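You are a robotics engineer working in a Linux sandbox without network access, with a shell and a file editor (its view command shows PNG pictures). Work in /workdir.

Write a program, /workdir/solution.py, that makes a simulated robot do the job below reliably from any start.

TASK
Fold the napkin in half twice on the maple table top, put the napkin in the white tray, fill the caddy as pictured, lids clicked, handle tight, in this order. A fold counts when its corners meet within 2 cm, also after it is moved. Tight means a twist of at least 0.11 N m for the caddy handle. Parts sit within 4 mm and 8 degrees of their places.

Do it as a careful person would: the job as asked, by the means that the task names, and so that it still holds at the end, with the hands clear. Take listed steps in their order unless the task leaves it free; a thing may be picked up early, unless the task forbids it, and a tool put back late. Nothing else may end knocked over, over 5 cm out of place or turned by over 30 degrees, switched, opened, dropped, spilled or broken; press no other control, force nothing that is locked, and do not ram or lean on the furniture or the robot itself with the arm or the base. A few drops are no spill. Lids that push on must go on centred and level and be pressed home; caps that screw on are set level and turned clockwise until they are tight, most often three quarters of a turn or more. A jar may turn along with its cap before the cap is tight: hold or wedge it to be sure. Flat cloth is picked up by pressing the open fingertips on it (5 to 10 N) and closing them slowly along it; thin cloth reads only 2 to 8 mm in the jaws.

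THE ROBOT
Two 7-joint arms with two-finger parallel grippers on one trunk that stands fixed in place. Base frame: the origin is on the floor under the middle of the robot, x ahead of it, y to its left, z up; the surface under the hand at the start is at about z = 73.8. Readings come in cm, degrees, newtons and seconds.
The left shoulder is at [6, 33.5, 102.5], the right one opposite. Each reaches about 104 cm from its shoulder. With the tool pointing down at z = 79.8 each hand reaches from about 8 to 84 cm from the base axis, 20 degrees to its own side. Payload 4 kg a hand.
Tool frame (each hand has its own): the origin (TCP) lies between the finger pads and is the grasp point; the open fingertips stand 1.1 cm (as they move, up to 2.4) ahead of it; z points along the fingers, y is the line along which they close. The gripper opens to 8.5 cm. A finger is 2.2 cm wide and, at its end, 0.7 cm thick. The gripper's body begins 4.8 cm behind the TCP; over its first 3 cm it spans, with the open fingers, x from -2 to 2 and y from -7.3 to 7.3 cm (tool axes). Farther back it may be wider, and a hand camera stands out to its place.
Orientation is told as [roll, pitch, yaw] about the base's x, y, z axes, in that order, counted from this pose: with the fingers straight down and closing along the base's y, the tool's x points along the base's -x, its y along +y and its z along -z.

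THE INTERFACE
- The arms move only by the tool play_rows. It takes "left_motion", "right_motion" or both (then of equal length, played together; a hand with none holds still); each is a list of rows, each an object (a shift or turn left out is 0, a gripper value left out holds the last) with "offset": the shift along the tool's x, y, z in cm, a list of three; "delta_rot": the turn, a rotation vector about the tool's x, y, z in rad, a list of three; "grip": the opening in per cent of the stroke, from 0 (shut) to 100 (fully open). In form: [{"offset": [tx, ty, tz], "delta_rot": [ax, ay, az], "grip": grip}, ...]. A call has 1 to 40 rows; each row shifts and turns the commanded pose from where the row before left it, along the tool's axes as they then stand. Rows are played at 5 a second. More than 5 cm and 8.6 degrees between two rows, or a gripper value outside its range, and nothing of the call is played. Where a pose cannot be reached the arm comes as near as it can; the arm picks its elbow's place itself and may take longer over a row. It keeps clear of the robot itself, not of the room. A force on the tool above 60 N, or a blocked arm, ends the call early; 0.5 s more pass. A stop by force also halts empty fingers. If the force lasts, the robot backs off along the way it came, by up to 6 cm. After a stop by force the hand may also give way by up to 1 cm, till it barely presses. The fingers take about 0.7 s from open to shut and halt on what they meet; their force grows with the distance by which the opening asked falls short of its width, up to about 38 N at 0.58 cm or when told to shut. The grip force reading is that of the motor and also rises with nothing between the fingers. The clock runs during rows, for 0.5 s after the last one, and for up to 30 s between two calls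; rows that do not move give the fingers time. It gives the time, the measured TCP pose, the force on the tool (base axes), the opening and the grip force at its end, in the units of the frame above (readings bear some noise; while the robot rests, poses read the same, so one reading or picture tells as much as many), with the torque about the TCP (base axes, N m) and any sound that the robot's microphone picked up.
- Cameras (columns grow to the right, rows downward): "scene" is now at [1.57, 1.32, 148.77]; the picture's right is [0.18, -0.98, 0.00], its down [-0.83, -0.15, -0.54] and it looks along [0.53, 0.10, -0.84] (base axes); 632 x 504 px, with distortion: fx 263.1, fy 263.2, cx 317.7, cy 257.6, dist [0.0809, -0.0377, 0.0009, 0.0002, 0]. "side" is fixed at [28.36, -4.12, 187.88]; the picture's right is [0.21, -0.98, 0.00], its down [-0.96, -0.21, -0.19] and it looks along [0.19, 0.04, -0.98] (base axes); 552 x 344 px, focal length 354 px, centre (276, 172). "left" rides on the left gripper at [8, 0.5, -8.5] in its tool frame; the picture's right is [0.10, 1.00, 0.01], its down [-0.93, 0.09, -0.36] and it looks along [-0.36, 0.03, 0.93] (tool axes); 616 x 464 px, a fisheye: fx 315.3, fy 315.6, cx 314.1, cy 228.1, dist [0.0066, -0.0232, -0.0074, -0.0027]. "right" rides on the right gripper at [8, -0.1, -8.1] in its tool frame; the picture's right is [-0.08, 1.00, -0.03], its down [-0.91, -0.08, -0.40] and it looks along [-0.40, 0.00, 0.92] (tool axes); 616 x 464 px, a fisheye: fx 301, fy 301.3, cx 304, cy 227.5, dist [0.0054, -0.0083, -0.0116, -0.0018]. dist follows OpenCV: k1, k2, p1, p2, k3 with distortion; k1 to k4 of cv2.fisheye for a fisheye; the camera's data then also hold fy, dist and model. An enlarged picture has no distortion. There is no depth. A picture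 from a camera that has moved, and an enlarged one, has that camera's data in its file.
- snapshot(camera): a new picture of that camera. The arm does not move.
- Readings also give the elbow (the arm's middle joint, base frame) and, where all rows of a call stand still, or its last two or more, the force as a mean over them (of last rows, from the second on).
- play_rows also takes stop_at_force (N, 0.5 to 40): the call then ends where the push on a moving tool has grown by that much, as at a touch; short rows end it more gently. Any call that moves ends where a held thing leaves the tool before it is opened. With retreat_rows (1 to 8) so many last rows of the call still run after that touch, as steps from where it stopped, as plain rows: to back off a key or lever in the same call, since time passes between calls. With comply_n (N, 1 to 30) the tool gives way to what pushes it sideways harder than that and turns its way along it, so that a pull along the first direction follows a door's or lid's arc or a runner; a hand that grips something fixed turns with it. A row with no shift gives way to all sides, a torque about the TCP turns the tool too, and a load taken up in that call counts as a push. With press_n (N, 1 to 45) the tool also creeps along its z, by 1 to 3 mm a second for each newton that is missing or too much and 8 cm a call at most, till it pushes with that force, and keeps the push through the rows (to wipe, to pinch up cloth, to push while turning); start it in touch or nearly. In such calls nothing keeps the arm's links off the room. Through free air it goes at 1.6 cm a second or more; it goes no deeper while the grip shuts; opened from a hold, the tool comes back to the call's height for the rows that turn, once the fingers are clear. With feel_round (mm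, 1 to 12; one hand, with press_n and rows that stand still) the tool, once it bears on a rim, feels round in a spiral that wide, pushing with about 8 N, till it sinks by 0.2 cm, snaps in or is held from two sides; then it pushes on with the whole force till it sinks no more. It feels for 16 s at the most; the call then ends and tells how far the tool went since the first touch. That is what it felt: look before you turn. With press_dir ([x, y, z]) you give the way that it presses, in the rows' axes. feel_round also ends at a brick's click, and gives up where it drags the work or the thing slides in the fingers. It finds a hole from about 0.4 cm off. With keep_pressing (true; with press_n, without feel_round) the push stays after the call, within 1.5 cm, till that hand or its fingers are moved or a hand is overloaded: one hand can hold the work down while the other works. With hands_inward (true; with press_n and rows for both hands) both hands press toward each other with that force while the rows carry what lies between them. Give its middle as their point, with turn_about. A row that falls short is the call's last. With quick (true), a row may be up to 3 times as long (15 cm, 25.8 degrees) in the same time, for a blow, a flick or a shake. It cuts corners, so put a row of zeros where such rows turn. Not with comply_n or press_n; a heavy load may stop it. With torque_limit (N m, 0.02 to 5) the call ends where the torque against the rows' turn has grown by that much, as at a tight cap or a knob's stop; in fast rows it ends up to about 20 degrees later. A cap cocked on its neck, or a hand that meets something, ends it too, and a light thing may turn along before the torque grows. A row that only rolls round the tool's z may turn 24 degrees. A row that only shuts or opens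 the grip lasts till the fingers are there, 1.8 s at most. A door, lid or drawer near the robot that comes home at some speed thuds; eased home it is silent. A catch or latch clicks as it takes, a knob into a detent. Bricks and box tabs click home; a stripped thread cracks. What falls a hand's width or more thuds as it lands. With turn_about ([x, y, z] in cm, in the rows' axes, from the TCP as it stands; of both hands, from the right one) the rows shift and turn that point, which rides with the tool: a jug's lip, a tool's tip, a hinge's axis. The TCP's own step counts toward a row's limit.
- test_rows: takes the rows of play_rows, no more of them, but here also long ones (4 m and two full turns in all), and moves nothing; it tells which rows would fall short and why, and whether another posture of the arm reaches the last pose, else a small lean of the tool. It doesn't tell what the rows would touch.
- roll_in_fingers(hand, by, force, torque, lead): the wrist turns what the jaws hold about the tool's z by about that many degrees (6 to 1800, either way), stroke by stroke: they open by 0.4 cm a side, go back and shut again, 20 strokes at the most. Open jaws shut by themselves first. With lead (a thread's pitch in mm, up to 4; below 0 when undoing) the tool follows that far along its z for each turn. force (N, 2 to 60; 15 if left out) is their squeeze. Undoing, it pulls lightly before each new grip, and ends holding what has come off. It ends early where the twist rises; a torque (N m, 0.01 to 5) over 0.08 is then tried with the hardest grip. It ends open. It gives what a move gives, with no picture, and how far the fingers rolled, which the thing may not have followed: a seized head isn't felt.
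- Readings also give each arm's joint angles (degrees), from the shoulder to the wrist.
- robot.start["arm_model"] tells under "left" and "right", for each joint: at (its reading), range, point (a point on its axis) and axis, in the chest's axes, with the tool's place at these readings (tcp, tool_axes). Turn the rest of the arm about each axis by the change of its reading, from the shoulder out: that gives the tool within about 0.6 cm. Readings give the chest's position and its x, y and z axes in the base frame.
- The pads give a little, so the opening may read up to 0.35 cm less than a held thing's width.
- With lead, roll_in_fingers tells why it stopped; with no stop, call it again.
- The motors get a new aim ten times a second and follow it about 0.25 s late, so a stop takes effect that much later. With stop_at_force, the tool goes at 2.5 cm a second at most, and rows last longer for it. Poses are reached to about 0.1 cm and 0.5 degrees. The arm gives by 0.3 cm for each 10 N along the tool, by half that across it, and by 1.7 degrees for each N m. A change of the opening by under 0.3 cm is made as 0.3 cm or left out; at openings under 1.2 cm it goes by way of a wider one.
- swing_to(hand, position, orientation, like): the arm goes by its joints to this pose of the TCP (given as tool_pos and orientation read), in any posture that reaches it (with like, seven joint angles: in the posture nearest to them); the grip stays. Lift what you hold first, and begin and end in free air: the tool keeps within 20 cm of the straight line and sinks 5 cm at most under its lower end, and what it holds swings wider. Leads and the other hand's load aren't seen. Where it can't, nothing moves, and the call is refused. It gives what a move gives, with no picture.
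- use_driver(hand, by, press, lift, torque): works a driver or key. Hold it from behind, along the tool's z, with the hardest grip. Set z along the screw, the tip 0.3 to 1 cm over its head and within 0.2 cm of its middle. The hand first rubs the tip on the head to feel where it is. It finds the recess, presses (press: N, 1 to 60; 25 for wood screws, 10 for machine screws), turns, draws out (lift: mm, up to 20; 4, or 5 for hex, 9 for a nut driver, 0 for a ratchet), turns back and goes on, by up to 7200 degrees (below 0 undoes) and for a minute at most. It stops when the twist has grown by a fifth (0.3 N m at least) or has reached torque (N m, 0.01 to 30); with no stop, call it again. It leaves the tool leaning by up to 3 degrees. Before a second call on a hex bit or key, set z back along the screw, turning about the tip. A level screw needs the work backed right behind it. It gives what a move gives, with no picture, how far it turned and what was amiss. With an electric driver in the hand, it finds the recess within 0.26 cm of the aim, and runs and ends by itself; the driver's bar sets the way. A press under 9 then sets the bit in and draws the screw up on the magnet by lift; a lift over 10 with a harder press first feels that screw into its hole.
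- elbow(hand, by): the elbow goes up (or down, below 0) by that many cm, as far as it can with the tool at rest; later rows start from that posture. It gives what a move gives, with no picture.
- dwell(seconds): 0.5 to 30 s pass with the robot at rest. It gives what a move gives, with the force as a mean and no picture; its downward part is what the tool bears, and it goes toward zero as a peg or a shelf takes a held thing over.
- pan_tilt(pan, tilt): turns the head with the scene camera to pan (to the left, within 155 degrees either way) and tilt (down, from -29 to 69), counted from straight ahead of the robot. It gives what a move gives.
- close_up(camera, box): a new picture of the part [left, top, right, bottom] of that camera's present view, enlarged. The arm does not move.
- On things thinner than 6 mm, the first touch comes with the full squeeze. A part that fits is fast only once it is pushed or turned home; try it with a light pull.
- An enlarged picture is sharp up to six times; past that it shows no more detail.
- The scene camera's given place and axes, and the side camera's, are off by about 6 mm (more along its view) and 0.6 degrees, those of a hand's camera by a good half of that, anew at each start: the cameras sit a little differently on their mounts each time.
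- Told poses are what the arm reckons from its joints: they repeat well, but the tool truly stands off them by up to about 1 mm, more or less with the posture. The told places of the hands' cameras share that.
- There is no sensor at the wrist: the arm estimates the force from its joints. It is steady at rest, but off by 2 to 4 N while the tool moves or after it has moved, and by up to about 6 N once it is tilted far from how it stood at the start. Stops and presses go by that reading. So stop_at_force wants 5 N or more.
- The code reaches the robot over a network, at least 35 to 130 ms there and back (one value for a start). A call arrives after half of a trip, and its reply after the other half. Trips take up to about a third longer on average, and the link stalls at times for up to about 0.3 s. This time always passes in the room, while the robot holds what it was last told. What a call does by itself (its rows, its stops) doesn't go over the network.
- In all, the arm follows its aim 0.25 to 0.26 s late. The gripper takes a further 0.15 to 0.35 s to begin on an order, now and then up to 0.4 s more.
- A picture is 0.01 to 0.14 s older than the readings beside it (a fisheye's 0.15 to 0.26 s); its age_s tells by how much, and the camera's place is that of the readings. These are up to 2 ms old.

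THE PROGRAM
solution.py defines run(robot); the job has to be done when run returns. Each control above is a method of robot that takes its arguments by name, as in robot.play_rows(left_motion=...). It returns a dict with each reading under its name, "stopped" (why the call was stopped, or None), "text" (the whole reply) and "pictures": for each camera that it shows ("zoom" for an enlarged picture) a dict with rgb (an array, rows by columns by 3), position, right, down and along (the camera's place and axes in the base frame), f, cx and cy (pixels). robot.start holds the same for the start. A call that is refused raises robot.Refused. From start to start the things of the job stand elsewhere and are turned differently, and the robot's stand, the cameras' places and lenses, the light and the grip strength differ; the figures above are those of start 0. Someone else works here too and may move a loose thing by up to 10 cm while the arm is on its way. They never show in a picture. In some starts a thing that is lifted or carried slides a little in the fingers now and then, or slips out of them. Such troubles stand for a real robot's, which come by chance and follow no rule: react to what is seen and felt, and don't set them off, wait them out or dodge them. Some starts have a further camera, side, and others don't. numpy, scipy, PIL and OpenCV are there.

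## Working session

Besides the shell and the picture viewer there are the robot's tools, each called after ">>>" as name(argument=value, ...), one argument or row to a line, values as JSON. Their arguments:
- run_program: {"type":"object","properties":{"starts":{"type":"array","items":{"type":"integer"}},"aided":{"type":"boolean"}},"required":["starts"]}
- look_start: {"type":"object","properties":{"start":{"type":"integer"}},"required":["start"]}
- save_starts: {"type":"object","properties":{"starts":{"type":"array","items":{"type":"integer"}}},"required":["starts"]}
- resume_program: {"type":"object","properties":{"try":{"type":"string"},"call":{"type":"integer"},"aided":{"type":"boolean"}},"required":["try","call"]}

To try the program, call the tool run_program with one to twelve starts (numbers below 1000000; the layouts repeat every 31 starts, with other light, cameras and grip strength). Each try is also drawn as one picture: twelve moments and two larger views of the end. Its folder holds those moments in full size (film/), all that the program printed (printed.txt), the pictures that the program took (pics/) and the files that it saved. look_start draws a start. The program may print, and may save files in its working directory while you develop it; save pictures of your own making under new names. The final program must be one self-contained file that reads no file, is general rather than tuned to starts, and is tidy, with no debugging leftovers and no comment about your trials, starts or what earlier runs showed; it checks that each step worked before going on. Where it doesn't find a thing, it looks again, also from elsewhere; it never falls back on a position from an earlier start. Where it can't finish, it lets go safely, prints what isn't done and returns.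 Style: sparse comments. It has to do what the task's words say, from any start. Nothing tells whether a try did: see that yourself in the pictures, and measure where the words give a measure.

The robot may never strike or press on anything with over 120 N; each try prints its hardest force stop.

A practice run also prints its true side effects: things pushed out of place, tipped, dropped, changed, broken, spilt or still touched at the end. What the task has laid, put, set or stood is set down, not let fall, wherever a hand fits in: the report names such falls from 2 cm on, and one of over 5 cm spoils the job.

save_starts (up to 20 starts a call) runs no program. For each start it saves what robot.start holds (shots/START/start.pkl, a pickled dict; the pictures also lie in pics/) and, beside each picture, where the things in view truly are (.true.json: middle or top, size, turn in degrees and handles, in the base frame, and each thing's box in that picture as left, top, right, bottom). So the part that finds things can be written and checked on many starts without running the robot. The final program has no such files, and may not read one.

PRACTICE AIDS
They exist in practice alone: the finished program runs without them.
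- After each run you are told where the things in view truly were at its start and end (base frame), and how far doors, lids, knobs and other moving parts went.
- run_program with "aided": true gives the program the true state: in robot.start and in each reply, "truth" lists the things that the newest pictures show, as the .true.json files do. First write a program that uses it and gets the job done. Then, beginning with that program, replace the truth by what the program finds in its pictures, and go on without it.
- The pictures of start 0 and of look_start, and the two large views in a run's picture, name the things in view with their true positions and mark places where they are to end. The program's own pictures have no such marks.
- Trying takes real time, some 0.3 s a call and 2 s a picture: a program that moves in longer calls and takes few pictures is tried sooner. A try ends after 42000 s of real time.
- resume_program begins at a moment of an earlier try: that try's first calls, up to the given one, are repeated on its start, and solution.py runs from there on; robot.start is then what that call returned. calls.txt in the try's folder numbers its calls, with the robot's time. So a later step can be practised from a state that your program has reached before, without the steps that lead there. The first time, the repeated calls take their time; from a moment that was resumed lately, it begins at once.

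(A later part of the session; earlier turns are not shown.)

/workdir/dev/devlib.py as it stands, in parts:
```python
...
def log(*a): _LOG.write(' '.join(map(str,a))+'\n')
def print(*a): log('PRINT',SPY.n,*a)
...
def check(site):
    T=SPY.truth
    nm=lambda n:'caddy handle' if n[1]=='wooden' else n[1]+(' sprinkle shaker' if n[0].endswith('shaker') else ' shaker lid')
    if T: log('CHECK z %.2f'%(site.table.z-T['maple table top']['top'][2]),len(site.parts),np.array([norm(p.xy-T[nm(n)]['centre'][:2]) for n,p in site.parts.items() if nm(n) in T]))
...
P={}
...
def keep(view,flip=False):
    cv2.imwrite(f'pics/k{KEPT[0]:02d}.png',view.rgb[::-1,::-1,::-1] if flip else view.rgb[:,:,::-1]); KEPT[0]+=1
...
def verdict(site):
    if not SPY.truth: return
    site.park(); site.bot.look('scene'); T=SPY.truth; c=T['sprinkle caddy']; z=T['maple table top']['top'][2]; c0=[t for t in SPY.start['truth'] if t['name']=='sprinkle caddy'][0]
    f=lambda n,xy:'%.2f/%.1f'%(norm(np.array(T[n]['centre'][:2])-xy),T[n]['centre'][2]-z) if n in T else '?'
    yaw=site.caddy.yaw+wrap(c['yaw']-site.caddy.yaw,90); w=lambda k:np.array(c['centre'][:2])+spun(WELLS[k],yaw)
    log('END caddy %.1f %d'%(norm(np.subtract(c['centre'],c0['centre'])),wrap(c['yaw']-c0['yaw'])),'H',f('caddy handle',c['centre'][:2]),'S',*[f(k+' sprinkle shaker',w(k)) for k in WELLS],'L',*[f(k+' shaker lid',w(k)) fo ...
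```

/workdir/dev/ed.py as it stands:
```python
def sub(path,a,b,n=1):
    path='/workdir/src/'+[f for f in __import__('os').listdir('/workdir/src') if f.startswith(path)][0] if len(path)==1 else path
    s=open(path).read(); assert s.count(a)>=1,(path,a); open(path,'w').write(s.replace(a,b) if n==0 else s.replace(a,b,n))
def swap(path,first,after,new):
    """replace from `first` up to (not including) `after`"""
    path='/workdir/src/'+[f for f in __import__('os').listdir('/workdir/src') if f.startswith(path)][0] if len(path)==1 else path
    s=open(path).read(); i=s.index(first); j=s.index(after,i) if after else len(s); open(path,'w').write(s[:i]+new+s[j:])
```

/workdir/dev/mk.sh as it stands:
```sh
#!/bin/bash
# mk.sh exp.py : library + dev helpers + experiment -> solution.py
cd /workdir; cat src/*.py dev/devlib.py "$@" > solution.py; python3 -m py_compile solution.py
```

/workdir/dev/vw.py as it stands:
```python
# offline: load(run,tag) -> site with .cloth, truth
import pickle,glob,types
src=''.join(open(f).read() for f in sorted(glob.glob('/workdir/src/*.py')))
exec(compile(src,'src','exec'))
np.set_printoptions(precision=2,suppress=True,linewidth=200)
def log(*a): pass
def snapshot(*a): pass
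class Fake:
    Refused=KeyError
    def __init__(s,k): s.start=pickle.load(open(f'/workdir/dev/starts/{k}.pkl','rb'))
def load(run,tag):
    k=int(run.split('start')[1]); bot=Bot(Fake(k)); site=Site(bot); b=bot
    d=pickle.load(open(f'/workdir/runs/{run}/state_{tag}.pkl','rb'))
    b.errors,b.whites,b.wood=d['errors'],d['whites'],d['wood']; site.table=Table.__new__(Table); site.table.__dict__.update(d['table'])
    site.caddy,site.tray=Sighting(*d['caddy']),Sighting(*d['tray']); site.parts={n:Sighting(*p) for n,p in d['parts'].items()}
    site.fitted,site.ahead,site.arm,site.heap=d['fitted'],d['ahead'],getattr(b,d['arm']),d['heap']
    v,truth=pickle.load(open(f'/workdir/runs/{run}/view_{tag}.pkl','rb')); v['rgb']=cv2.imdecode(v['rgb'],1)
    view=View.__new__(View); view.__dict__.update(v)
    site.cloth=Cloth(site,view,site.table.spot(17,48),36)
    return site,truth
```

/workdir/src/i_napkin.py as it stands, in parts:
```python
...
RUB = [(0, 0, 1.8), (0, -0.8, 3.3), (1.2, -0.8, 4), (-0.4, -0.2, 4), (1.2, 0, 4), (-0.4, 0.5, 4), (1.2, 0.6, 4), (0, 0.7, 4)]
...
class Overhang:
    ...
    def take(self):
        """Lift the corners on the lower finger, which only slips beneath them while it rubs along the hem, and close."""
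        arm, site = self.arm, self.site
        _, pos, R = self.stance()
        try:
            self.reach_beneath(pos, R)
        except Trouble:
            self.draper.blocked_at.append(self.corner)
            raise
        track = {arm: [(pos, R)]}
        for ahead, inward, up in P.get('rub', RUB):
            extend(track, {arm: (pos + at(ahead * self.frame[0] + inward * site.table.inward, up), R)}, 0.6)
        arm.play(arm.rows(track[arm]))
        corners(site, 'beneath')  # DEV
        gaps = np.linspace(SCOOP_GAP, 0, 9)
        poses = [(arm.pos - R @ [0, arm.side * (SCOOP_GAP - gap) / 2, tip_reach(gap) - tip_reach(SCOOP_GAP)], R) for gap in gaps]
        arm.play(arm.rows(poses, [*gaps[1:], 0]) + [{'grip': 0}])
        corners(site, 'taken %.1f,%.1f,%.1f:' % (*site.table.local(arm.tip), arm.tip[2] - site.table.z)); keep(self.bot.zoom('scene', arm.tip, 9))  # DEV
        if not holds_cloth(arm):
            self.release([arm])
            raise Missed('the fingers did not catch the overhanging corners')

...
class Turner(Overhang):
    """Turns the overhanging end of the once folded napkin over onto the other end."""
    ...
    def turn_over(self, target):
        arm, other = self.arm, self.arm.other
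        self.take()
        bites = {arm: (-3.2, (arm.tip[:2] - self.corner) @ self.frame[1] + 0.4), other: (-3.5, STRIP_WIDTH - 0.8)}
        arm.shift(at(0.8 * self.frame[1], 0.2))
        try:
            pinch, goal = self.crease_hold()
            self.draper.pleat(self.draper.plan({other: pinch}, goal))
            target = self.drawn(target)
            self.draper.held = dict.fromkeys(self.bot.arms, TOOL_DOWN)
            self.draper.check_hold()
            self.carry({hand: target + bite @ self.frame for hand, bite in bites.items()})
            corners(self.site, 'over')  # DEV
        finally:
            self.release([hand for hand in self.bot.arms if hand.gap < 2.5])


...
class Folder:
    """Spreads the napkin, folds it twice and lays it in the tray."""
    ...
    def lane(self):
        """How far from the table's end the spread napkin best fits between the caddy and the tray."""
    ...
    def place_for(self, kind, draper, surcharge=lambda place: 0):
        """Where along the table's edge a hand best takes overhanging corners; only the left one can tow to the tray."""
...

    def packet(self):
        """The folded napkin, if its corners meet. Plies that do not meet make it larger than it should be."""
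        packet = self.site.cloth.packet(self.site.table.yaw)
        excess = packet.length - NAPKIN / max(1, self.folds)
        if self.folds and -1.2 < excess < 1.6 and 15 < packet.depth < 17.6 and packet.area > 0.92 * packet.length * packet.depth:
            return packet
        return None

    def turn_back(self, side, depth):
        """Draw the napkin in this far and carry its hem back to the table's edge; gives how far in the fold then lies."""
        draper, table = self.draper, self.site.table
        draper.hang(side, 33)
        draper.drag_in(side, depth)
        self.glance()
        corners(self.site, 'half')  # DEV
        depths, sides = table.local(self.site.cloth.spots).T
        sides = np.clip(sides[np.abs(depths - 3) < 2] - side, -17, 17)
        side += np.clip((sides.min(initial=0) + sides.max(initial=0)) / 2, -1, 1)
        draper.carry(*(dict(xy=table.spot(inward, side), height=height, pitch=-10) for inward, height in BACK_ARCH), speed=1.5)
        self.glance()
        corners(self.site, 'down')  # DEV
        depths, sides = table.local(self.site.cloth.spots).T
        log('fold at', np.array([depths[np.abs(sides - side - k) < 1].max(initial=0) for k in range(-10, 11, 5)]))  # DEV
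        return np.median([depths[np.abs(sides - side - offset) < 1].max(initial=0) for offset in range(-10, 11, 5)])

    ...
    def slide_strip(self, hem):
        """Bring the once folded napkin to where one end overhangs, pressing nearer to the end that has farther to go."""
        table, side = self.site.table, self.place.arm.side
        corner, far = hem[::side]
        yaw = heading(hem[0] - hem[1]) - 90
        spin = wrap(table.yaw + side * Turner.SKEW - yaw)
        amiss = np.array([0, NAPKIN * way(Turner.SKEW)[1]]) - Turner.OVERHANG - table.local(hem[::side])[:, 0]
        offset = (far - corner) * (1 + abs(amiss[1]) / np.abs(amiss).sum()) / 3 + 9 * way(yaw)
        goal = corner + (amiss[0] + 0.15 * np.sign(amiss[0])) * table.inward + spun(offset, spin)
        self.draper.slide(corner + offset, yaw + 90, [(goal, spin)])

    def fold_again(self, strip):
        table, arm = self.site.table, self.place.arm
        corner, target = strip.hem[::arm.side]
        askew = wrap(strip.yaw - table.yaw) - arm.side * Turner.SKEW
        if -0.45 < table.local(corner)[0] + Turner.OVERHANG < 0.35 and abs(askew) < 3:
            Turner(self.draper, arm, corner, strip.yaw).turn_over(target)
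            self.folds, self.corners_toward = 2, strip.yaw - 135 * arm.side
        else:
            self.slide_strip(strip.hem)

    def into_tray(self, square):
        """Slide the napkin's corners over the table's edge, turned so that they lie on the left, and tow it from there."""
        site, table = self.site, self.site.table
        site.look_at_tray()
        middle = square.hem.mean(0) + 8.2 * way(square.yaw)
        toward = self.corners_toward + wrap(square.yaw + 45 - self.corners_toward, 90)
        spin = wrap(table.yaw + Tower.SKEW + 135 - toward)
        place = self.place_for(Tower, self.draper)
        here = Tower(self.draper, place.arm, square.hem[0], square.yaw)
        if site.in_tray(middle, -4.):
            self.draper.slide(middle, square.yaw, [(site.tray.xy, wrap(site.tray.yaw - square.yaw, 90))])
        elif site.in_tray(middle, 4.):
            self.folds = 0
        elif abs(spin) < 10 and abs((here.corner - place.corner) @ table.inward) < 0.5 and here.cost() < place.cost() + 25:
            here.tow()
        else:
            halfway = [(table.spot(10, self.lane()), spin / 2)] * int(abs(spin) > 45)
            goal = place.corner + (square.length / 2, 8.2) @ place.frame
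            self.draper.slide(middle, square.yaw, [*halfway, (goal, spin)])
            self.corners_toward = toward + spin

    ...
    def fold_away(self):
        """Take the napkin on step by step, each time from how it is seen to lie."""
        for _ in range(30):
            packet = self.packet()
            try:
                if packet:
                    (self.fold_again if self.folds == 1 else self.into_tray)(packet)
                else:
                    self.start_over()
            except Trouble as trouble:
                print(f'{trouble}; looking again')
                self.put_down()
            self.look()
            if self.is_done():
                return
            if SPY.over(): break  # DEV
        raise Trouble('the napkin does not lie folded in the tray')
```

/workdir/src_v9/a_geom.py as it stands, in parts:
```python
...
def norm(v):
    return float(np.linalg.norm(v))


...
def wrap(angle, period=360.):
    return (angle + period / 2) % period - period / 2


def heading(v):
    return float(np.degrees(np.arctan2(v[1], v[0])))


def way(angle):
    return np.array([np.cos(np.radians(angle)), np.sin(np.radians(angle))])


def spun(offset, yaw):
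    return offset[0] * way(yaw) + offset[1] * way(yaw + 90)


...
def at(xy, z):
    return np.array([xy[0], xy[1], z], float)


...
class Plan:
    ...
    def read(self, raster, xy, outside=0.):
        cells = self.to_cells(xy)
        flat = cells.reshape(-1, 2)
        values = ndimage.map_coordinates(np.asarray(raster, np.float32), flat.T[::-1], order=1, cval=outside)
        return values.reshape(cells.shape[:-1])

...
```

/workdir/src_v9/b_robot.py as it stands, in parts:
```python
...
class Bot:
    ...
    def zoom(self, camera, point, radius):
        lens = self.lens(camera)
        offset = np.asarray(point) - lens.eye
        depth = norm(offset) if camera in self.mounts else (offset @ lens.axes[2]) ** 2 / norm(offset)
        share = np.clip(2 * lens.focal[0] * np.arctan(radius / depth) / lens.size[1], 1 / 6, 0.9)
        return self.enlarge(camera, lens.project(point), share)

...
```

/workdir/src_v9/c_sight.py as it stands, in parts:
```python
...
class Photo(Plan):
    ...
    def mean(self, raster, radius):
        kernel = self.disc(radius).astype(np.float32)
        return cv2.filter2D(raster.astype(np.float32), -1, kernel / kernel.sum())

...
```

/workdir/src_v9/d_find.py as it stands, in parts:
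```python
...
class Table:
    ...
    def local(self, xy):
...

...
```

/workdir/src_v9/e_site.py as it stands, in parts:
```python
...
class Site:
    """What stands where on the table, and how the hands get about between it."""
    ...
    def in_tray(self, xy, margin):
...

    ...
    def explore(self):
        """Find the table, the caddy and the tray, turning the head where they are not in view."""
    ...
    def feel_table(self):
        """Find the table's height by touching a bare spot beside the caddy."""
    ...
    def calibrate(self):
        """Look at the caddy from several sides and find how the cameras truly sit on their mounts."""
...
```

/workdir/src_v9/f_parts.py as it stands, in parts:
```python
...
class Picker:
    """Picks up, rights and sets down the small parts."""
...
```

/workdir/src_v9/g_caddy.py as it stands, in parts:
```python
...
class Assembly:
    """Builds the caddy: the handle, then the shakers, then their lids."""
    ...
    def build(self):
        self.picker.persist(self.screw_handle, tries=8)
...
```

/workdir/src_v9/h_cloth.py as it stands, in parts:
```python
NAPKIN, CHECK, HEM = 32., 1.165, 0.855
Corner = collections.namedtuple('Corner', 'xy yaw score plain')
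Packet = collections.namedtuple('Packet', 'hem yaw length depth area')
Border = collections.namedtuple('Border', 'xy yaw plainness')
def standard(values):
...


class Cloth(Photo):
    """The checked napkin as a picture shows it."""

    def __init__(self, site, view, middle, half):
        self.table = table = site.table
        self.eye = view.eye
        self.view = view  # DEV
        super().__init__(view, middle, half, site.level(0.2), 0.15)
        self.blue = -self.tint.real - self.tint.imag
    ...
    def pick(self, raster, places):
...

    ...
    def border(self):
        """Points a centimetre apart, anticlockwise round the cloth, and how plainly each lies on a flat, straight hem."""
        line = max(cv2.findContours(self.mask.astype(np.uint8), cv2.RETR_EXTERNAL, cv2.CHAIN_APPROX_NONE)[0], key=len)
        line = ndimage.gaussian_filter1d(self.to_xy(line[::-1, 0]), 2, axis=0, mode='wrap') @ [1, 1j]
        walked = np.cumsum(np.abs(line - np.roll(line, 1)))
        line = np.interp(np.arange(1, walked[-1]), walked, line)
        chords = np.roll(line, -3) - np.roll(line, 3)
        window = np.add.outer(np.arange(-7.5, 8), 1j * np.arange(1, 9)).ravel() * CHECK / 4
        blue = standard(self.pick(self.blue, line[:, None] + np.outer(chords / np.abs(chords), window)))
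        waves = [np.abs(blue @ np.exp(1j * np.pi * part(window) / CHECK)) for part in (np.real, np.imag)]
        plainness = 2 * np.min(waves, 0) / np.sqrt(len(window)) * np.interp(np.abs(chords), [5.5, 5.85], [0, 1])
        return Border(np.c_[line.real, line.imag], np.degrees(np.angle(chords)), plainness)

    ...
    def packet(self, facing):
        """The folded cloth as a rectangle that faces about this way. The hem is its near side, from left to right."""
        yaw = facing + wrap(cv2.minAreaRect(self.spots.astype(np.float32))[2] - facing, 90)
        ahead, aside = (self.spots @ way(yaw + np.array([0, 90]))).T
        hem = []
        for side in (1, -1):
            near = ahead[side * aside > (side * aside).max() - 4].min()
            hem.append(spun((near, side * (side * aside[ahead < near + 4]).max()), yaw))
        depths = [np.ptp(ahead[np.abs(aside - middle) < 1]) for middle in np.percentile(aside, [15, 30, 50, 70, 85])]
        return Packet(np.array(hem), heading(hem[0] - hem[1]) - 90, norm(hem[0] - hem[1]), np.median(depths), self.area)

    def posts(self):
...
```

View /workdir/pics/m.png

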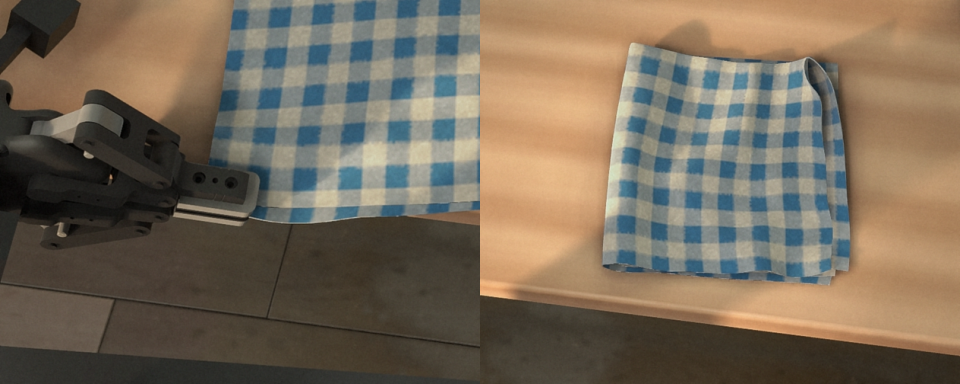

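```bash
cd /workdir && cat > /tmp/e.py <<'E'
exec(open('dev/ed.py').read())
sub('i',"P.get('rub', RUB)","RUB")
sub('i',"{arm: (-3.2, (arm.tip[:2] - self.corner) @ self.frame[1] + 0.4), other: (-3.5,","{arm: (-3.4, (arm.tip[:2] - self.corner) @ self.frame[1] - 0.1), other: (-3.3,")
sub('h',"'hem yaw length depth area'","'hem yaw length depth area flatness'")
sub('h',"""        return Packet(np.array(hem), heading(hem[0] - hem[1]) - 90, norm(hem[0] - hem[1]), np.median(depths), self.area)
""",'''        return Packet(np.array(hem), heading(hem[0] - hem[1]) - 90, norm(hem[0] - hem[1]), np.median(depths), self.area,
                      max(self.regularity(self.spots.mean(0), yaw + tweak) for tweak in range(-8, 9, 2)))

    def regularity(self, middle, yaw):
        """How evenly the checks run on round about a place."""
        window = np.add.outer(np.arange(-15, 15), 1j * np.arange(-15, 15)).ravel() * CHECK / 3
        return checkedness(self.pick(self.blue, complex(*middle) + window * complex(*way(yaw))), window)
''')
sub('h',"""        blue = standard(self.pick(self.blue, line[:, None] + np.outer(chords / np.abs(chords), window)))
        waves = [np.abs(blue @ np.exp(1j * np.pi * part(window) / CHECK)) for part in (np.real, np.imag)]
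        plainness = 2 * np.min(waves, 0) / np.sqrt(len(window)) * np.interp(np.abs(chords), [5.5, 5.85], [0, 1])
""","""        blue = self.pick(self.blue, line[:, None] + np.outer(chords / np.abs(chords), window))
        plainness = checkedness(blue, window) * np.interp(np.abs(chords), [5.5, 5.85], [0, 1])
""")
sub('h',"class Cloth(Photo):",'''def checkedness(blue, window):
    """How well the samples in a window show stripes along both of its axes, from 0 to about 1."""
    waves = [np.abs(standard(blue) @ np.exp(1j * np.pi * part(window) / CHECK)) for part in (np.real, np.imag)]
    return 2 * np.min(waves, 0) / np.sqrt(len(window))


class Cloth(Photo):''')
E
python3 /tmp/e.py; cat > /tmp/a.py <<'E'
exec(open('dev/vw.py').read())
for a in '103_start3:14 103_start3:15 103_start3:12 102_start23:13 102_start23:15 102_start23:9 103_start17:13 103_start17:10 103_start12:13 107_start29:14 107_start29:17 107_start29:18 107_start29:19 102_start8:12 101_start29:18 110_start29:22 110_start29:23'.split():
    run,tag=a.split(':'); site,tr=load(run,int(tag)); p=site.cloth.packet(site.table.yaw); print(a,np.round(p[2:],2))
E
python3 /tmp/a.py
```

```text
103_start3:14 [ 16.66  16.8  278.3    0.36]
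103_start3:15 [ 16.97  16.75 277.81   0.34]
103_start3:12 [ 31.76  16.92 537.3    0.81]
102_start23:13 [ 16.7   16.81 275.58   0.67]
102_start23:15 [ 17.12  16.67 277.15   0.69]
102_start23:9 [ 32.07  16.37 528.75   0.9 ]
103_start17:13 [ 17.38  16.79 281.7    0.85]
103_start17:10 [ 32.31  16.41 527.58   0.89]
103_start12:13 [ 16.45  16.86 277.74   0.89]
107_start29:14 [ 31.95  16.44 529.09   0.88]
107_start29:17 [ 16.64  16.61 273.17   0.67]
107_start29:18 [ 16.33  16.55 271.42   0.67]
107_start29:19 [  9.6   19.7  136.19   0.11]
102_start8:12 [ 17.4   18.39 301.97   0.34]
101_start29:18 [ 16.68  16.57 275.24   0.9 ]
110_start29:22 [ 16.88  16.46 278.19   0.64]
110_start29:23 [ 16.39  17.74 290.14   0.56]
```

```bash
cd /workdir && cat src/f_parts.py src/g_caddy.py
```

```text
ALL_ROUND = range(0, 360, 10)
TILTS = range(-40, 41, 5)

Grasp = collections.namedtuple('Grasp', 'width gap tips back')
GRASPS = {'shaker': Grasp(3.6, 5.2, 3., 1.3), 'lying shaker': Grasp(3.6, 5.2, 0.5, 1.3),
          'handle': Grasp(2.75, 4.6, 6.3, 1.6), 'lying handle': Grasp(1.4, 3.2, 0.3, 1.05),
          'lid': Grasp(3.9, 5.2, 0.2, 0.6), 'lying lid': Grasp(3.9, 5.4, 0.7, 1.2),
          'upturned lid': Grasp(3.9, 5.2, 0.2, 0.6)}


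def title(name):
    return f'{name[1]} {name[0].split()[-1]}'


class Picker:
    """Picks up, rights and sets down the small parts."""

    def __init__(self, site):
        self.site, self.bot, self.arm = site, site.bot, site.arm
        self.name = self.offset = self.grip_axes = self.grip_yaw = None

    def grips(self, name, part, tilts=TILTS, skip=(), facing=0.):
        """For each tilt, the best way to hold a part from above."""
        grasp, lying = GRASPS[name[0]], bool(KINDS[name[0]].length)
        if lying:
            yaws, leans = tilted(part.yaw + facing + np.repeat([0, -20, 20], 3), tilts)
            leans += (way(yaws + 90) * np.resize([0, -14, 14], len(yaws))).T
        else:
            yaws, leans = tilted(ALL_ROUND, tilts)
        rise = np.abs(tool(yaws, leans)[:, 2]) @ [1.1, grasp.gap / 2, grasp.back]
        points = at(part.xy, self.site.level(part.foot + grasp.tips)) + np.outer(rise, UP)
        stances = self.site.stances(self.arm, points, tip_reach(grasp.width) - grasp.back, yaws, leans, grasp.gap,
                                    (name, *skip))
        askew = np.abs(wrap(yaws - part.yaw, 180)) * lying
        stances = [stance._replace(cost=stance.cost + more) for stance, more in zip(stances, askew)]
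        each = len(stances) // len(tilts)
        return [min(stances[i:i + each], key=lambda stance: stance.cost) for i in range(0, len(stances), each)]

    def chooser(self, name, goal, skip=()):
        """Chooses the grip that suits both the part's place and its goal."""
        lying = bool(KINDS[name[0]].length)

        def choose(part):
            pairs = [pair for facing in (0, 180)[:1 + lying]
                     for pair in zip(self.grips(name, part, facing=facing), self.grips(name, goal, TILTS, skip, facing))]
            return min(pairs, key=lambda pair: pair[0].cost + (0.3 if lying else 1) * pair[1].cost)[0]
        return choose

    def hover(self, stance, gap=None, height=7.):
        """Go above a pose, higher where something is in the way, and take a picture."""
        site, arm, R = self.site, self.arm, stance.axes
        carried = ([self.name], self.load()) if self.name else ()
        for more in np.arange(0, 8, 1.5):
            pos = arm.within_reach(stance.pos + (height + more) * UP, R)
            if site.clearance(pos[None], R[None], gap or arm.gap, *carried) > 0.8:
                break
        site.travel(arm, pos, R, gap, *carried)
        return self.bot.look(arm.name)

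    def approach(self, name, choose):
        """Hover over a part and find it in the hand's picture; search for it and right it where need be."""
        site = self.site
        for _ in range(7):
            state = site.state_of(name) or self.search(name)
            if state != name:
                self.tip_over(state)
                continue
            view = self.hover(choose(site.parts[name]), GRASPS[name[0]].gap)
            known = site.parts.pop(name)
            seen = site.sight(view, name, known.xy, 2.5, known.foot)
            if not seen:
                site.refuted += [known.xy] * bool(KINDS[name[0]].length and known.score < 1)
            elif name[0] == 'lid' and is_hollow(view, seen.xy, site.level(LID_HEIGHT)):
                site.parts['upturned lid', name[1]] = seen
            else:
                return seen._replace(yaw=known.yaw + wrap(seen.yaw - known.yaw, 180) * bool(KINDS[name[0]].length))
        raise Trouble(f'the {title(name)} is not where it was seen')

    def take(self, name, choose):
        """Grip a part in the way that choose gives for it."""
        self.site.parts[name] = self.approach(name, choose)
        self.grasp(name, choose)

    def grasp(self, name, choose):
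        site, arm, grasp, seen = self.site, self.arm, GRASPS[name[0]], self.site.parts[name]
        _, pos, R = choose(seen)
        if angle_between(R, arm.axes) > 12:
            self.hover(Stance(0, pos, R))
        arm.move(pos + 4.5 * UP, R)
        if arm.move(pos, R, speed=0.5, settle=1, stop_at_force=8) and arm.pos[2] > pos[2] + 0.3:
            arm.shift(6 * UP)
            raise Trouble(f'the fingers met something on their way to the {title(name)}')
        arm.grip(0)
        if abs(arm.gap - grasp.width + 0.1) > 0.4:
            self.let_go(max(grasp.gap, arm.gap + 0.6))
            raise Trouble(f'the fingers missed the {title(name)}')
        if name[0] in FINDERS:
            seen = site.sight(self.bot.look(arm.name), name, seen.xy, 1., seen.foot) or seen
        self.offset = arm.axes.T @ (at(seen.xy, site.level(seen.foot + KINDS[name[0]].mark)) - arm.pos) * [1, 0, 1]
        self.name, self.grip_axes = name, arm.axes
        self.grip_yaw = seen.yaw + wrap(heading(arm.axes[:, 1]) + 90 - seen.yaw, 180)
        del site.parts[name]

    def load(self):
        """The held part as balls in the tool frame."""
        kind = KINDS[self.name[0]]
        if kind.length:
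            spots = [at(post, 0) for post in part_posts(self.name, Sighting(np.zeros(2), self.grip_yaw))]
        else:
            spots = [-UP * (kind.height - 1.2), -UP * 0.2]
        return [(*(self.offset + self.grip_axes.T @ spot), kind.radius + 0.2) for spot in spots]

    def placings(self, mark, spins=ALL_ROUND, skip=(), tip=np.eye(3)):
        """Ways to bring the held part's mark to a point, turned about the upright by each spin."""
        poses = [yaw_and_lean(turn(UP, spin) @ tip @ self.grip_axes) for spin in spins]
        yaws, leans = map(np.array, zip(*poses))
        return self.site.stances(self.arm, mark - tool(yaws, leans) @ self.offset, 0, yaws, leans,
                                 GRASPS[self.name[0]].width + 1, (self.name, *skip))

    def is_holding(self):
        return bool(self.name) and abs(self.arm.gap - GRASPS[self.name[0]].width + 0.1) < 0.6

    def check_hold(self):
        if not self.is_holding():
            raise Trouble(f'the {title(self.name)} slipped out of the fingers')

    def has_slid(self, view):
        self.check_hold()
        mark = self.arm.pos + self.arm.axes @ self.offset
        seen = self.site.sight(view, self.name, mark[:2], 1.5, mark[2] - self.site.level(KINDS[self.name[0]].mark))
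        log('slid', self.name, seen and (self.arm.axes[:2, :2].T @ (seen.xy - mark[:2]), round(seen.score, 2))) if not seen or norm(seen.xy - mark[:2]) > 0.1 else 0  # DEV
        return not seen or norm(seen.xy - mark[:2]) > 0.18

    def lower(self, stance, above=1.5, force=6):
        """Come down on a pose until the part bears; gives how high above the pose that was."""
        self.arm.move(stance.pos + above * UP, stance.axes, speed=2.5, settle=1)
        self.check_hold()
        self.arm.move(stance.pos - 0.5 * UP, stance.axes, speed=0.3, stop_at_force=force)
        return self.arm.pos[2] - stance.pos[2]

    def let_go(self, gap=None, rise=6.):
        arm = self.arm
        arm.grip(gap or GRASPS[self.name[0]].width + 1.1)
        arm.move(arm.within_reach(arm.pos + rise * UP, arm.axes), speed=2.5)
        self.name = None

    def set_down(self, xy, yaws):
        name, site, spins = self.name, self.site, np.subtract(yaws, self.grip_yaw)
        stances = self.placings(at(xy, site.level(KINDS[name[0]].mark)), spins)
        best = np.argmin([stance.cost + 0.02 * abs(wrap(spin)) for stance, spin in zip(stances, spins)])
        site.travel(self.arm, stances[best].pos + 2 * UP, stances[best].axes, None, [name], self.load())
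        self.lower(stances[best])
        site.parts[name] = Sighting(np.array(xy), yaws[best])
        self.let_go()

    def move(self, name, xy, yaws):
        self.take(name, self.chooser(name, Sighting(xy, yaws[0])))
        self.set_down(xy, yaws)

    def free_spot(self, name, wanted):
        """The place with the most room among those that wanted rates well, and the ways a part may face there."""
        site, lying = self.site, bool(KINDS[name[0]].length)
        spots = np.array([site.table.spot(depth, side) for depth in range(4, 42) for side in range(4, 60)])
        far = np.linalg.norm(spots - self.arm.shoulder[:2], axis=1)
        handy = 3 * site.bareness(spots, 3.) - 0.1 * np.maximum(0, 33 - far) - 0.6 * np.maximum(0, far - 68)
        options = []
        for yaw in site.table.yaw + np.arange(0, 180 if lying else 1, 30):
            ends = [(spots + (x, y), radius) for x, y, radius, _ in part_posts(name, Sighting(np.zeros(2), yaw))]
            room = np.min([np.minimum(site.room_at(xy, [name]) - radius, site.table.local(xy).min(1) - 3.5)
                           for xy, radius in ends], axis=0)
            worth = np.minimum(room, 3.5) + 8 * np.minimum(room, 1) + np.min([wanted(xy) for xy, _ in ends], 0) + handy
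            options.append((worth.max(), spots[worth.argmax()], yaw + np.arange(0, 360, 180 if lying else 10)))
        return max(options, key=lambda option: option[0])[1:]

    def side_grip(self, name, part):
        """The slanting grip with which a lying part can be tipped onto its foot."""
        point = at(part.xy, self.site.level(max(1.7, KINDS[name[0]].mark)))
        return self.site.stances(self.arm, point, 1.4, *tilted([part.yaw + 180], [-50]), GRASPS[name[0]].gap, [name])[0]

    def stage(self, name):
        """A clear place and direction for a part in which the side grip is easy."""
        site, options = self.site, []
        for depth, side in itertools.product(range(8, 34, 4), range(10, 60, 4)):
            xy = site.table.spot(depth, side)
            room, far = site.room_at(xy, [name]), max(0, norm(xy - self.arm.shoulder[:2]) - 58)
            for turned in range(-75, 76, 25) if room > 4.5 else ():
                part = Sighting(xy, self.arm.bearing(xy) + turned)
                cramp = 20 * max(0, 6 - room) - 2 * min(room, 11) - min(depth, 12)
                options.append((self.side_grip(name, part).cost + cramp + far, part))
        if not options:
            raise Trouble(f'there is no room to right the {title(name)}')
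        return min(options, key=lambda option: option[0])[1]

    def foot_is_ahead(self, name, part):
        """Look at the end that should be the foot; the handle's has the screw hole."""
        site = self.site
        point = at(part.xy + (7 if name == LYING_HANDLE else -6) * way(part.yaw), site.level(8.5))
        view = self.hover(site.stance(self.arm, point, 0, *tilted([part.yaw + 180], range(-20, 21, 5)), 6.), 6., 0)
        seen = site.sight(view, name, part.xy, 2.5)
        if not seen:
            raise Trouble(f'the {title(name)} is not where it was laid')
        if name == LYING_HANDLE:
            return has_hole(view, at(seen.xy + HANDLE_LENGTH / 2 * way(part.yaw), site.level(HANDLE_RADIUS)))
        return abs(wrap(seen.yaw - part.yaw)) < 90

    def lay_ready(self, name):
        site, stage = self.site, self.stage(name)
        for _ in range(3):
            self.move(name, stage.xy, [stage.yaw] if KINDS[name[0]].length else ALL_ROUND)
            site.parts[name] = stage
            if name[0].endswith('lid') or self.foot_is_ahead(name, stage):
                return
            site.parts[name] = stage._replace(yaw=stage.yaw + 180)
        raise Trouble(f'the foot of the {title(name)} is not to be seen')

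    def tip_over(self, name, is_ready=False):
        """Give a part a quarter turn toward the way it should stand."""
        site, arm, kind = self.site, self.arm, KINDS[name[0]]
        if not kind.tipped:
            raise Trouble(f'the {title(name)} does not lie as it seemed to')
        if not is_ready:
            self.lay_ready(name)
        (self.grasp if is_ready else self.take)(name, functools.partial(self.side_grip, name))
        xy = (arm.pos + arm.axes @ self.offset)[:2]
        upward = turn(at(way(self.grip_yaw + 90), 0), 90)
        spins = ALL_ROUND if kind.length else [0]
        stances = self.placings(at(xy, site.level(kind.length / 2 or kind.radius)), spins, tip=upward)
        stance = stances[np.argmin([stance.cost + 0.05 * abs(wrap(spin)) for stance, spin in zip(stances, spins)])]
        if arm.shift(4.5 * UP, speed=2) or arm.move(stance.pos + 2 * UP, stance.axes):
            raise Trouble(f'the {title(name)} slipped while it was tipped')
        self.lower(stance, force=5)
        arm.grip(max(4., GRASPS[name[0]].gap))
        self.name, tipped = None, (kind.tipped, name[1])
        arm.move(arm.within_reach(arm.pos - 5 * arm.axes[:, 2] + 2 * UP, arm.axes), speed=1.5)
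        site.parts[tipped] = Sighting(xy, self.grip_yaw)
        if tipped == HANDLE:
            site.stood_at = xy
        if KINDS[kind.tipped].tipped:
            self.tip_over(tipped, True)

    def search(self, name):
        """Look for a part with the head's camera, then with the hand's from several places."""
        site = self.site
        site.survey()
        site.add_fallen(site.scene, name, site.table.spot(28, 31), 33)
        for depth, side in ((26, 14), (10, 18), (30, 38), (12, 44)):
            if site.state_of(name):
                break
            point = at(site.table.spot(depth, side), site.level(24))
            view = self.hover(site.stance(self.arm, point, 0, *tilted(ALL_ROUND, TILTS), STROKE), STROKE, 0)
            site.add_sightings(view, point[:2], 22)
            site.add_fallen(view, name, point[:2], 22)
        if not site.state_of(name):
            site.refuted = []
            raise Trouble(f'the {title(name)} is not to be found')
        return site.state_of(name)

    def recover(self):
        """After a mishap: set down what is still held, or take stock again."""
        self.bot.wait(1.)
        if self.name and self.arm.gap > 0.8:
            here = self.arm.pos[:2]
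            self.set_down(*self.free_spot(self.name, lambda spots: -0.1 * np.linalg.norm(spots - here, axis=1)))
        else:
            self.name = None
            self.site.survey()

    def persist(self, step, *arguments, tries=6):
        for attempt in range(tries):
            try:
                if attempt:
                    self.recover()
                return step(*arguments)
            except Trouble as trouble:
                if attempt == tries - 1:
                    raise
                print(f'{trouble}; trying again')


WELL_FLOOR, STUD_REST, LID_SEAT = 0.8, 3., 6.2
THREAD_PITCH, FREE_TURNS = 0.1, 5.2


class Assembly:
    """Builds the caddy: the handle, then the shakers, then their lids."""

    def __init__(self, picker):
        self.picker, self.site, self.bot, self.arm = picker, picker.site, picker.bot, picker.arm
        self.home = self.site.caddy

    def relocate_caddy(self, view):
        site = self.site
        top = site.level(CADDY_HEIGHT)
        caddy = (find_caddy(view, site.caddy.xy, 12, top, within(site.caddy.xy, 2))
                 or find_caddy(view, site.caddy.xy, 22, top, site.table.in_view))
        if not caddy:
            raise Trouble('the caddy is not in view')
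        moved = norm(caddy.xy - site.caddy.xy) + abs(wrap(caddy.yaw - site.caddy.yaw)) / 12
        site.caddy = caddy
        return moved

    def bring(self, goal, skip):
        """Carry the held part over its goal in the caddy, look at both and give the pose that seats it."""
        picker = self.picker
        for _ in range(3):
            stances = picker.placings(goal(), skip=skip)
            best = int(np.argmin([stance.cost for stance in stances]))
            aside = stances[best]._replace(pos=stances[best].pos - 3 * at(unit(stances[best].axes[:2, 0]), 0))
            view = picker.hover(aside, height=7.5)
            if picker.has_slid(view):
                raise Trouble(f'the {title(picker.name)} slid in the fingers')
            if self.relocate_caddy(view) < 1.5:
                return view, lambda mark: picker.placings(mark, [ALL_ROUND[best]], skip)[0]
        raise Trouble('the caddy keeps moving')

    def feel_in(self, stance):
        self.arm.play([{}] * 5, press_n=8, feel_round=3, press_dir=(self.arm.axes.T @ -UP).tolist())
        self.arm.move(at(self.arm.pos, stance.pos[2] - 0.4), speed=0.3, stop_at_force=6)
        return self.arm.pos[2] - stance.pos[2]

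    def mount_handle(self):
        site, picker = self.site, self.picker
        picker.take(HANDLE, lambda part: picker.grips(HANDLE, part, [0])[0])

        def goal():
            return at(site.caddy.xy, site.level(STUD_REST + HANDLE_LENGTH))

        stance = self.bring(goal, ['caddy'])[1](goal())
        if picker.lower(stance, 2.2) > 0.25 and self.feel_in(stance) > 0.25:
            raise Trouble('the handle did not go on the stud')
        picker.name = None
        site.fitted[HANDLE] = CADDY_HEIGHT + HANDLE_LENGTH

    def roll(self, angle, step=23., sink=0., **options):
        count = int(np.ceil(abs(angle) / step)) or 1
        row = {'delta_rot': [0, 0, np.radians(angle) / count], 'offset': [0, 0, sink / count]}
        return self.arm.play([row] * count, **options)

    def wound(self):
        """How far the wrist has rolled clockwise from its middle."""
        return self.arm.side * self.arm.joints[6]

    def regrip_knob(self, wound=-160.):
        """Open, roll the wrist back, and shut again round the knob where the picture shows the caddy."""
        arm, site = self.arm, self.site
        arm.grip(4.4)
        self.roll(wound - self.wound())
        self.relocate_caddy(self.bot.look(arm.name))
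        arm.move(at(site.caddy.xy, site.level(11.2)), tool(yaw_and_lean(arm.axes)[0]))
        arm.grip(0)
        if arm.gap < 2.2:
            self.picker.let_go(4.6)
            raise Trouble('the fingers missed the knob')

    def twist_of(self, angle, step):
        self.roll(angle, step, press_n=6)
        return self.arm.reading('ft_torque')[2]

    def tighten(self):
        """Turn under a light press, which keeps the caddy from turning along; true once the twist is there."""
        twists = [0.]
        while len(twists) < 15 and self.wound() < 105:
            twists.append(self.twist_of(24, 8))
            if twists[-1] > 0.15 and twists[-1] + twists[-2] > 0.36:
                twist = np.mean([self.twist_of(3, 1.5) for _ in range(10)])
                log('twists', np.array(twists), round(twist, 2))  # DEV
                if twist > 0.18:
                    return True
        return False

    def spin_on(self):
        """Run the handle down its thread in long strokes, as long as the caddy does not turn along."""
        left = 360 * FREE_TURNS
        for _ in range(9):
            before = self.site.caddy.yaw
            self.regrip_knob()
            if left < 20 or abs(wrap(self.site.caddy.yaw - before)) > 15:
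                break
            angle = min(left, 155 - self.wound())
            self.arm.play([{'offset': [0, 0, 0.1]}])
            self.roll(angle, sink=THREAD_PITCH * angle / 360)
            left -= angle

    def return_to_knob(self):
        site, picker = self.site, self.picker
        for _ in range(3):
            view = picker.hover(picker.grips(HANDLE, site.caddy._replace(foot=STUD_REST), [0])[0], 4.6)
            if self.relocate_caddy(view) < 0.5:
                break
        if not site.sight(view, HANDLE, site.caddy.xy, 1., STUD_REST - 0.3):
            del site.fitted[HANDLE]
            raise Trouble('the handle is off the stud')
        self.regrip_knob()

    def screw_handle(self):
        if HANDLE in self.site.fitted:
            self.return_to_knob()
        else:
            self.mount_handle()
            self.home = self.site.caddy
            self.spin_on()
        for _ in range(10):
            if self.tighten():
                return self.set_caddy_back()
            self.regrip_knob()
        self.picker.let_go(4.6)
        raise Trouble('the handle does not get tight')

    def set_caddy_back(self):
        """Where the caddy has turned along, lift it by its handle and set it down as it stood."""
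        arm, site, home = self.arm, self.site, self.home
        self.regrip_knob(60.)
        if abs(wrap(site.caddy.yaw - home.yaw)) > 10 or norm(site.caddy.xy - home.xy) > 2:
            pos, R = at(home.xy, arm.pos[2]), turn(UP, home.yaw - site.caddy.yaw) @ arm.axes
            arm.shift(0.5 * UP, speed=0.3)
            arm.move(pos + 0.5 * UP, R, speed=0.6)
            arm.move(pos - 0.3 * UP, R, speed=0.2, stop_at_force=6)
            site.caddy = home
        self.picker.let_go(4.6)

    def seat_shaker(self, colour):
        site, picker, name = self.site, self.picker, ('shaker', colour)
        picker.take(name, picker.chooser(name, Sighting(site.well(colour), 0., foot=WELL_FLOOR)))

        def goal():
            return at(site.well(colour), site.level(WELL_FLOOR + SHAKER_HEIGHT))

        stance = self.bring(goal, [])[1](goal())
        self.arm.move(at(stance.pos, self.arm.pos[2]), stance.axes)
        if picker.lower(stance, 3.) > 0.4 and self.feel_in(stance) > 0.4:
            raise Trouble(f'the {title(name)} did not go into its well')
        picker.check_hold()
        site.fitted[name] = WELL_FLOOR + SHAKER_HEIGHT
        picker.let_go()

    def set_lid(self, colour):
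        site, picker, name, shaker = self.site, self.picker, ('lid', colour), ('shaker', colour)
        picker.take(name, picker.chooser(name, Sighting(site.well(colour), 0., foot=LID_SEAT), [shaker]))
        top = site.level(LID_SEAT + LID_HEIGHT)
        view, seat = self.bring(lambda: at(site.well(colour), top), [shaker])
        seen = site.sight(view, shaker, site.well(colour), 0.6, WELL_FLOOR)
        log('shaker off well', seen and seen.xy - site.well(colour)) if not seen or norm(seen.xy - site.well(colour)) > 0.2 else 0  # DEV
        stance = seat(at(seen.xy if seen else site.well(colour), top))
        self.arm.move(at(stance.pos, self.arm.pos[2]), stance.axes)
        if picker.lower(stance, 2.2, 8) > 0.3 and self.feel_in(stance) > 0.3:
            raise Trouble(f'the {title(name)} does not sit on its shaker')
        picker.check_hold()
        site.fitted[name] = LID_SEAT + LID_HEIGHT
        picker.let_go(rise=2.6)

    def press_lid(self, colour):
        """Press on the lid with the shut fingertips, harder each time, until it clicks."""
        site, arm = self.site, self.arm
        arm.grip(0)
        R = arm.axes
        pos = at(site.well(colour), site.level(LID_SEAT + LID_HEIGHT)) - tip_reach(0) * R[:, 2]
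        pos += R[:, 0] * np.clip(15 * R[2, 0], -1, 1)
        arm.move(pos + 0.4 * UP, R, speed=1.)
        heard = self.bot.clicks
        for force in (22, 34, 45):
            arm.play([{}] * 4, press_n=force, press_dir=(R.T @ -UP).tolist())
            log('press', force, arm.force, arm.gap, arm.pos - pos, self.bot.clicks) if force > 40 else 0  # DEV
            if self.bot.clicks > heard:
                break
        arm.move(pos + 6 * UP, R, speed=2.)
        return self.bot.clicks > heard

    def close_shaker(self, colour):
        heard = self.bot.clicks
        self.set_lid(colour)
        if self.bot.clicks == heard and not self.press_lid(colour):
            raise Trouble(f'the {colour} lid did not click')

    def build(self):
        self.picker.persist(self.screw_handle, tries=8)
        for step in (self.seat_shaker, self.close_shaker):
            for colour in sorted(WELLS, key=lambda colour: -norm(self.site.well(colour) - self.arm.shoulder[:2])):
                self.picker.persist(step, colour)
```

```bash
cd /workdir && grep -n "flatness" src/*.py | head; cat > /tmp/e.py <<'E'
exec(open('dev/ed.py').read())
swap('i','    def packet(self):','    def turn_back(','''    def packet(self):
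        """The folded napkin, if its corners meet. Plies that do not meet make it too large or break its checks."""
        packet = self.site.cloth.packet(self.site.table.yaw)
        excess = np.array([packet.length - NAPKIN / max(1, self.folds), packet.depth - NAPKIN / 2])
        if self.folds == 2 and self.site.in_tray(self.site.cloth.spots.mean(0), -4.):
            is_neat = np.abs(excess).max() < 3 and packet.area > 0.2 * NAPKIN ** 2
        else:
            is_neat = (-1.2 < excess.min() and excess.max() < 1.7 and packet.flatness > 0.5
                       and packet.area > 0.92 * packet.length * packet.depth and (self.folds == 2 or excess[1] < 1.2))
        return packet if self.folds and is_neat else None

''')
sub('i',"""        goal = corner + (amiss[0] + 0.15 * np.sign(amiss[0])) * table.inward + spun(offset, spin)
""","""        along = (self.place.corner - corner) @ table.leftward
        goal = corner + spun((amiss[0] + 0.15 * np.sign(amiss[0]), along * (abs(along) > 1.5)), table.yaw) + spun(offset, spin)
""")
swap('i','    def fold_again(self, strip):','    def into_tray(','''    def fold_again(self, strip):
        self.place = self.place or self.place_for(Turner, self.draper)
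        table, arm = self.site.table, self.place.arm
        corner, target = strip.hem[::arm.side]
        askew = wrap(strip.yaw - table.yaw) - arm.side * Turner.SKEW
        inward, along = table.local(corner) - table.local(self.place.corner)
        if -0.45 < inward < 0.35 and abs(along) < 2.5 and abs(askew) < 3:
            self.place = None
            Turner(self.draper, arm, corner, strip.yaw).turn_over(target)
            self.folds, self.corners_toward = 2, strip.yaw - 135 * arm.side
        else:
            self.slide_strip(strip.hem)

''')
swap('i','        for _ in range(30):\n            packet = self.packet()','            try:','''        stages = []
        for _ in range(60):
            stages.append(self.folds)
            packet = self.packet() if stages[-10:] != [self.folds] * 10 else None
''')
E
python3 /tmp/e.py; cat > dev/t3.py <<'E'
@guarded
def run(bot):
    P['cap']=800
    site=Site(bot)
    site.explore(); site.feel_table(); site.calibrate(); check(site); snapshot(site)
    p=Picker(site); F=Folder(p); log('lane',F.lane())
    try: F.fold_away(); log('NAPKIN DONE',SPY.now)
    except Trouble as t: log('NAPKIN FAILED',t); return
    keep(bot.zoom('scene',at(site.tray.xy,site.table.z),17))
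    try: Assembly(p).build()
    finally: verdict(site); keep(bot.zoom('scene',at(site.caddy.xy,site.table.z+3),12))
E
dev/mk.sh dev/t3.py
```

```text
src/h_cloth.py:6:Packet = collections.namedtuple('Packet', 'hem yaw length depth area flatness')
```

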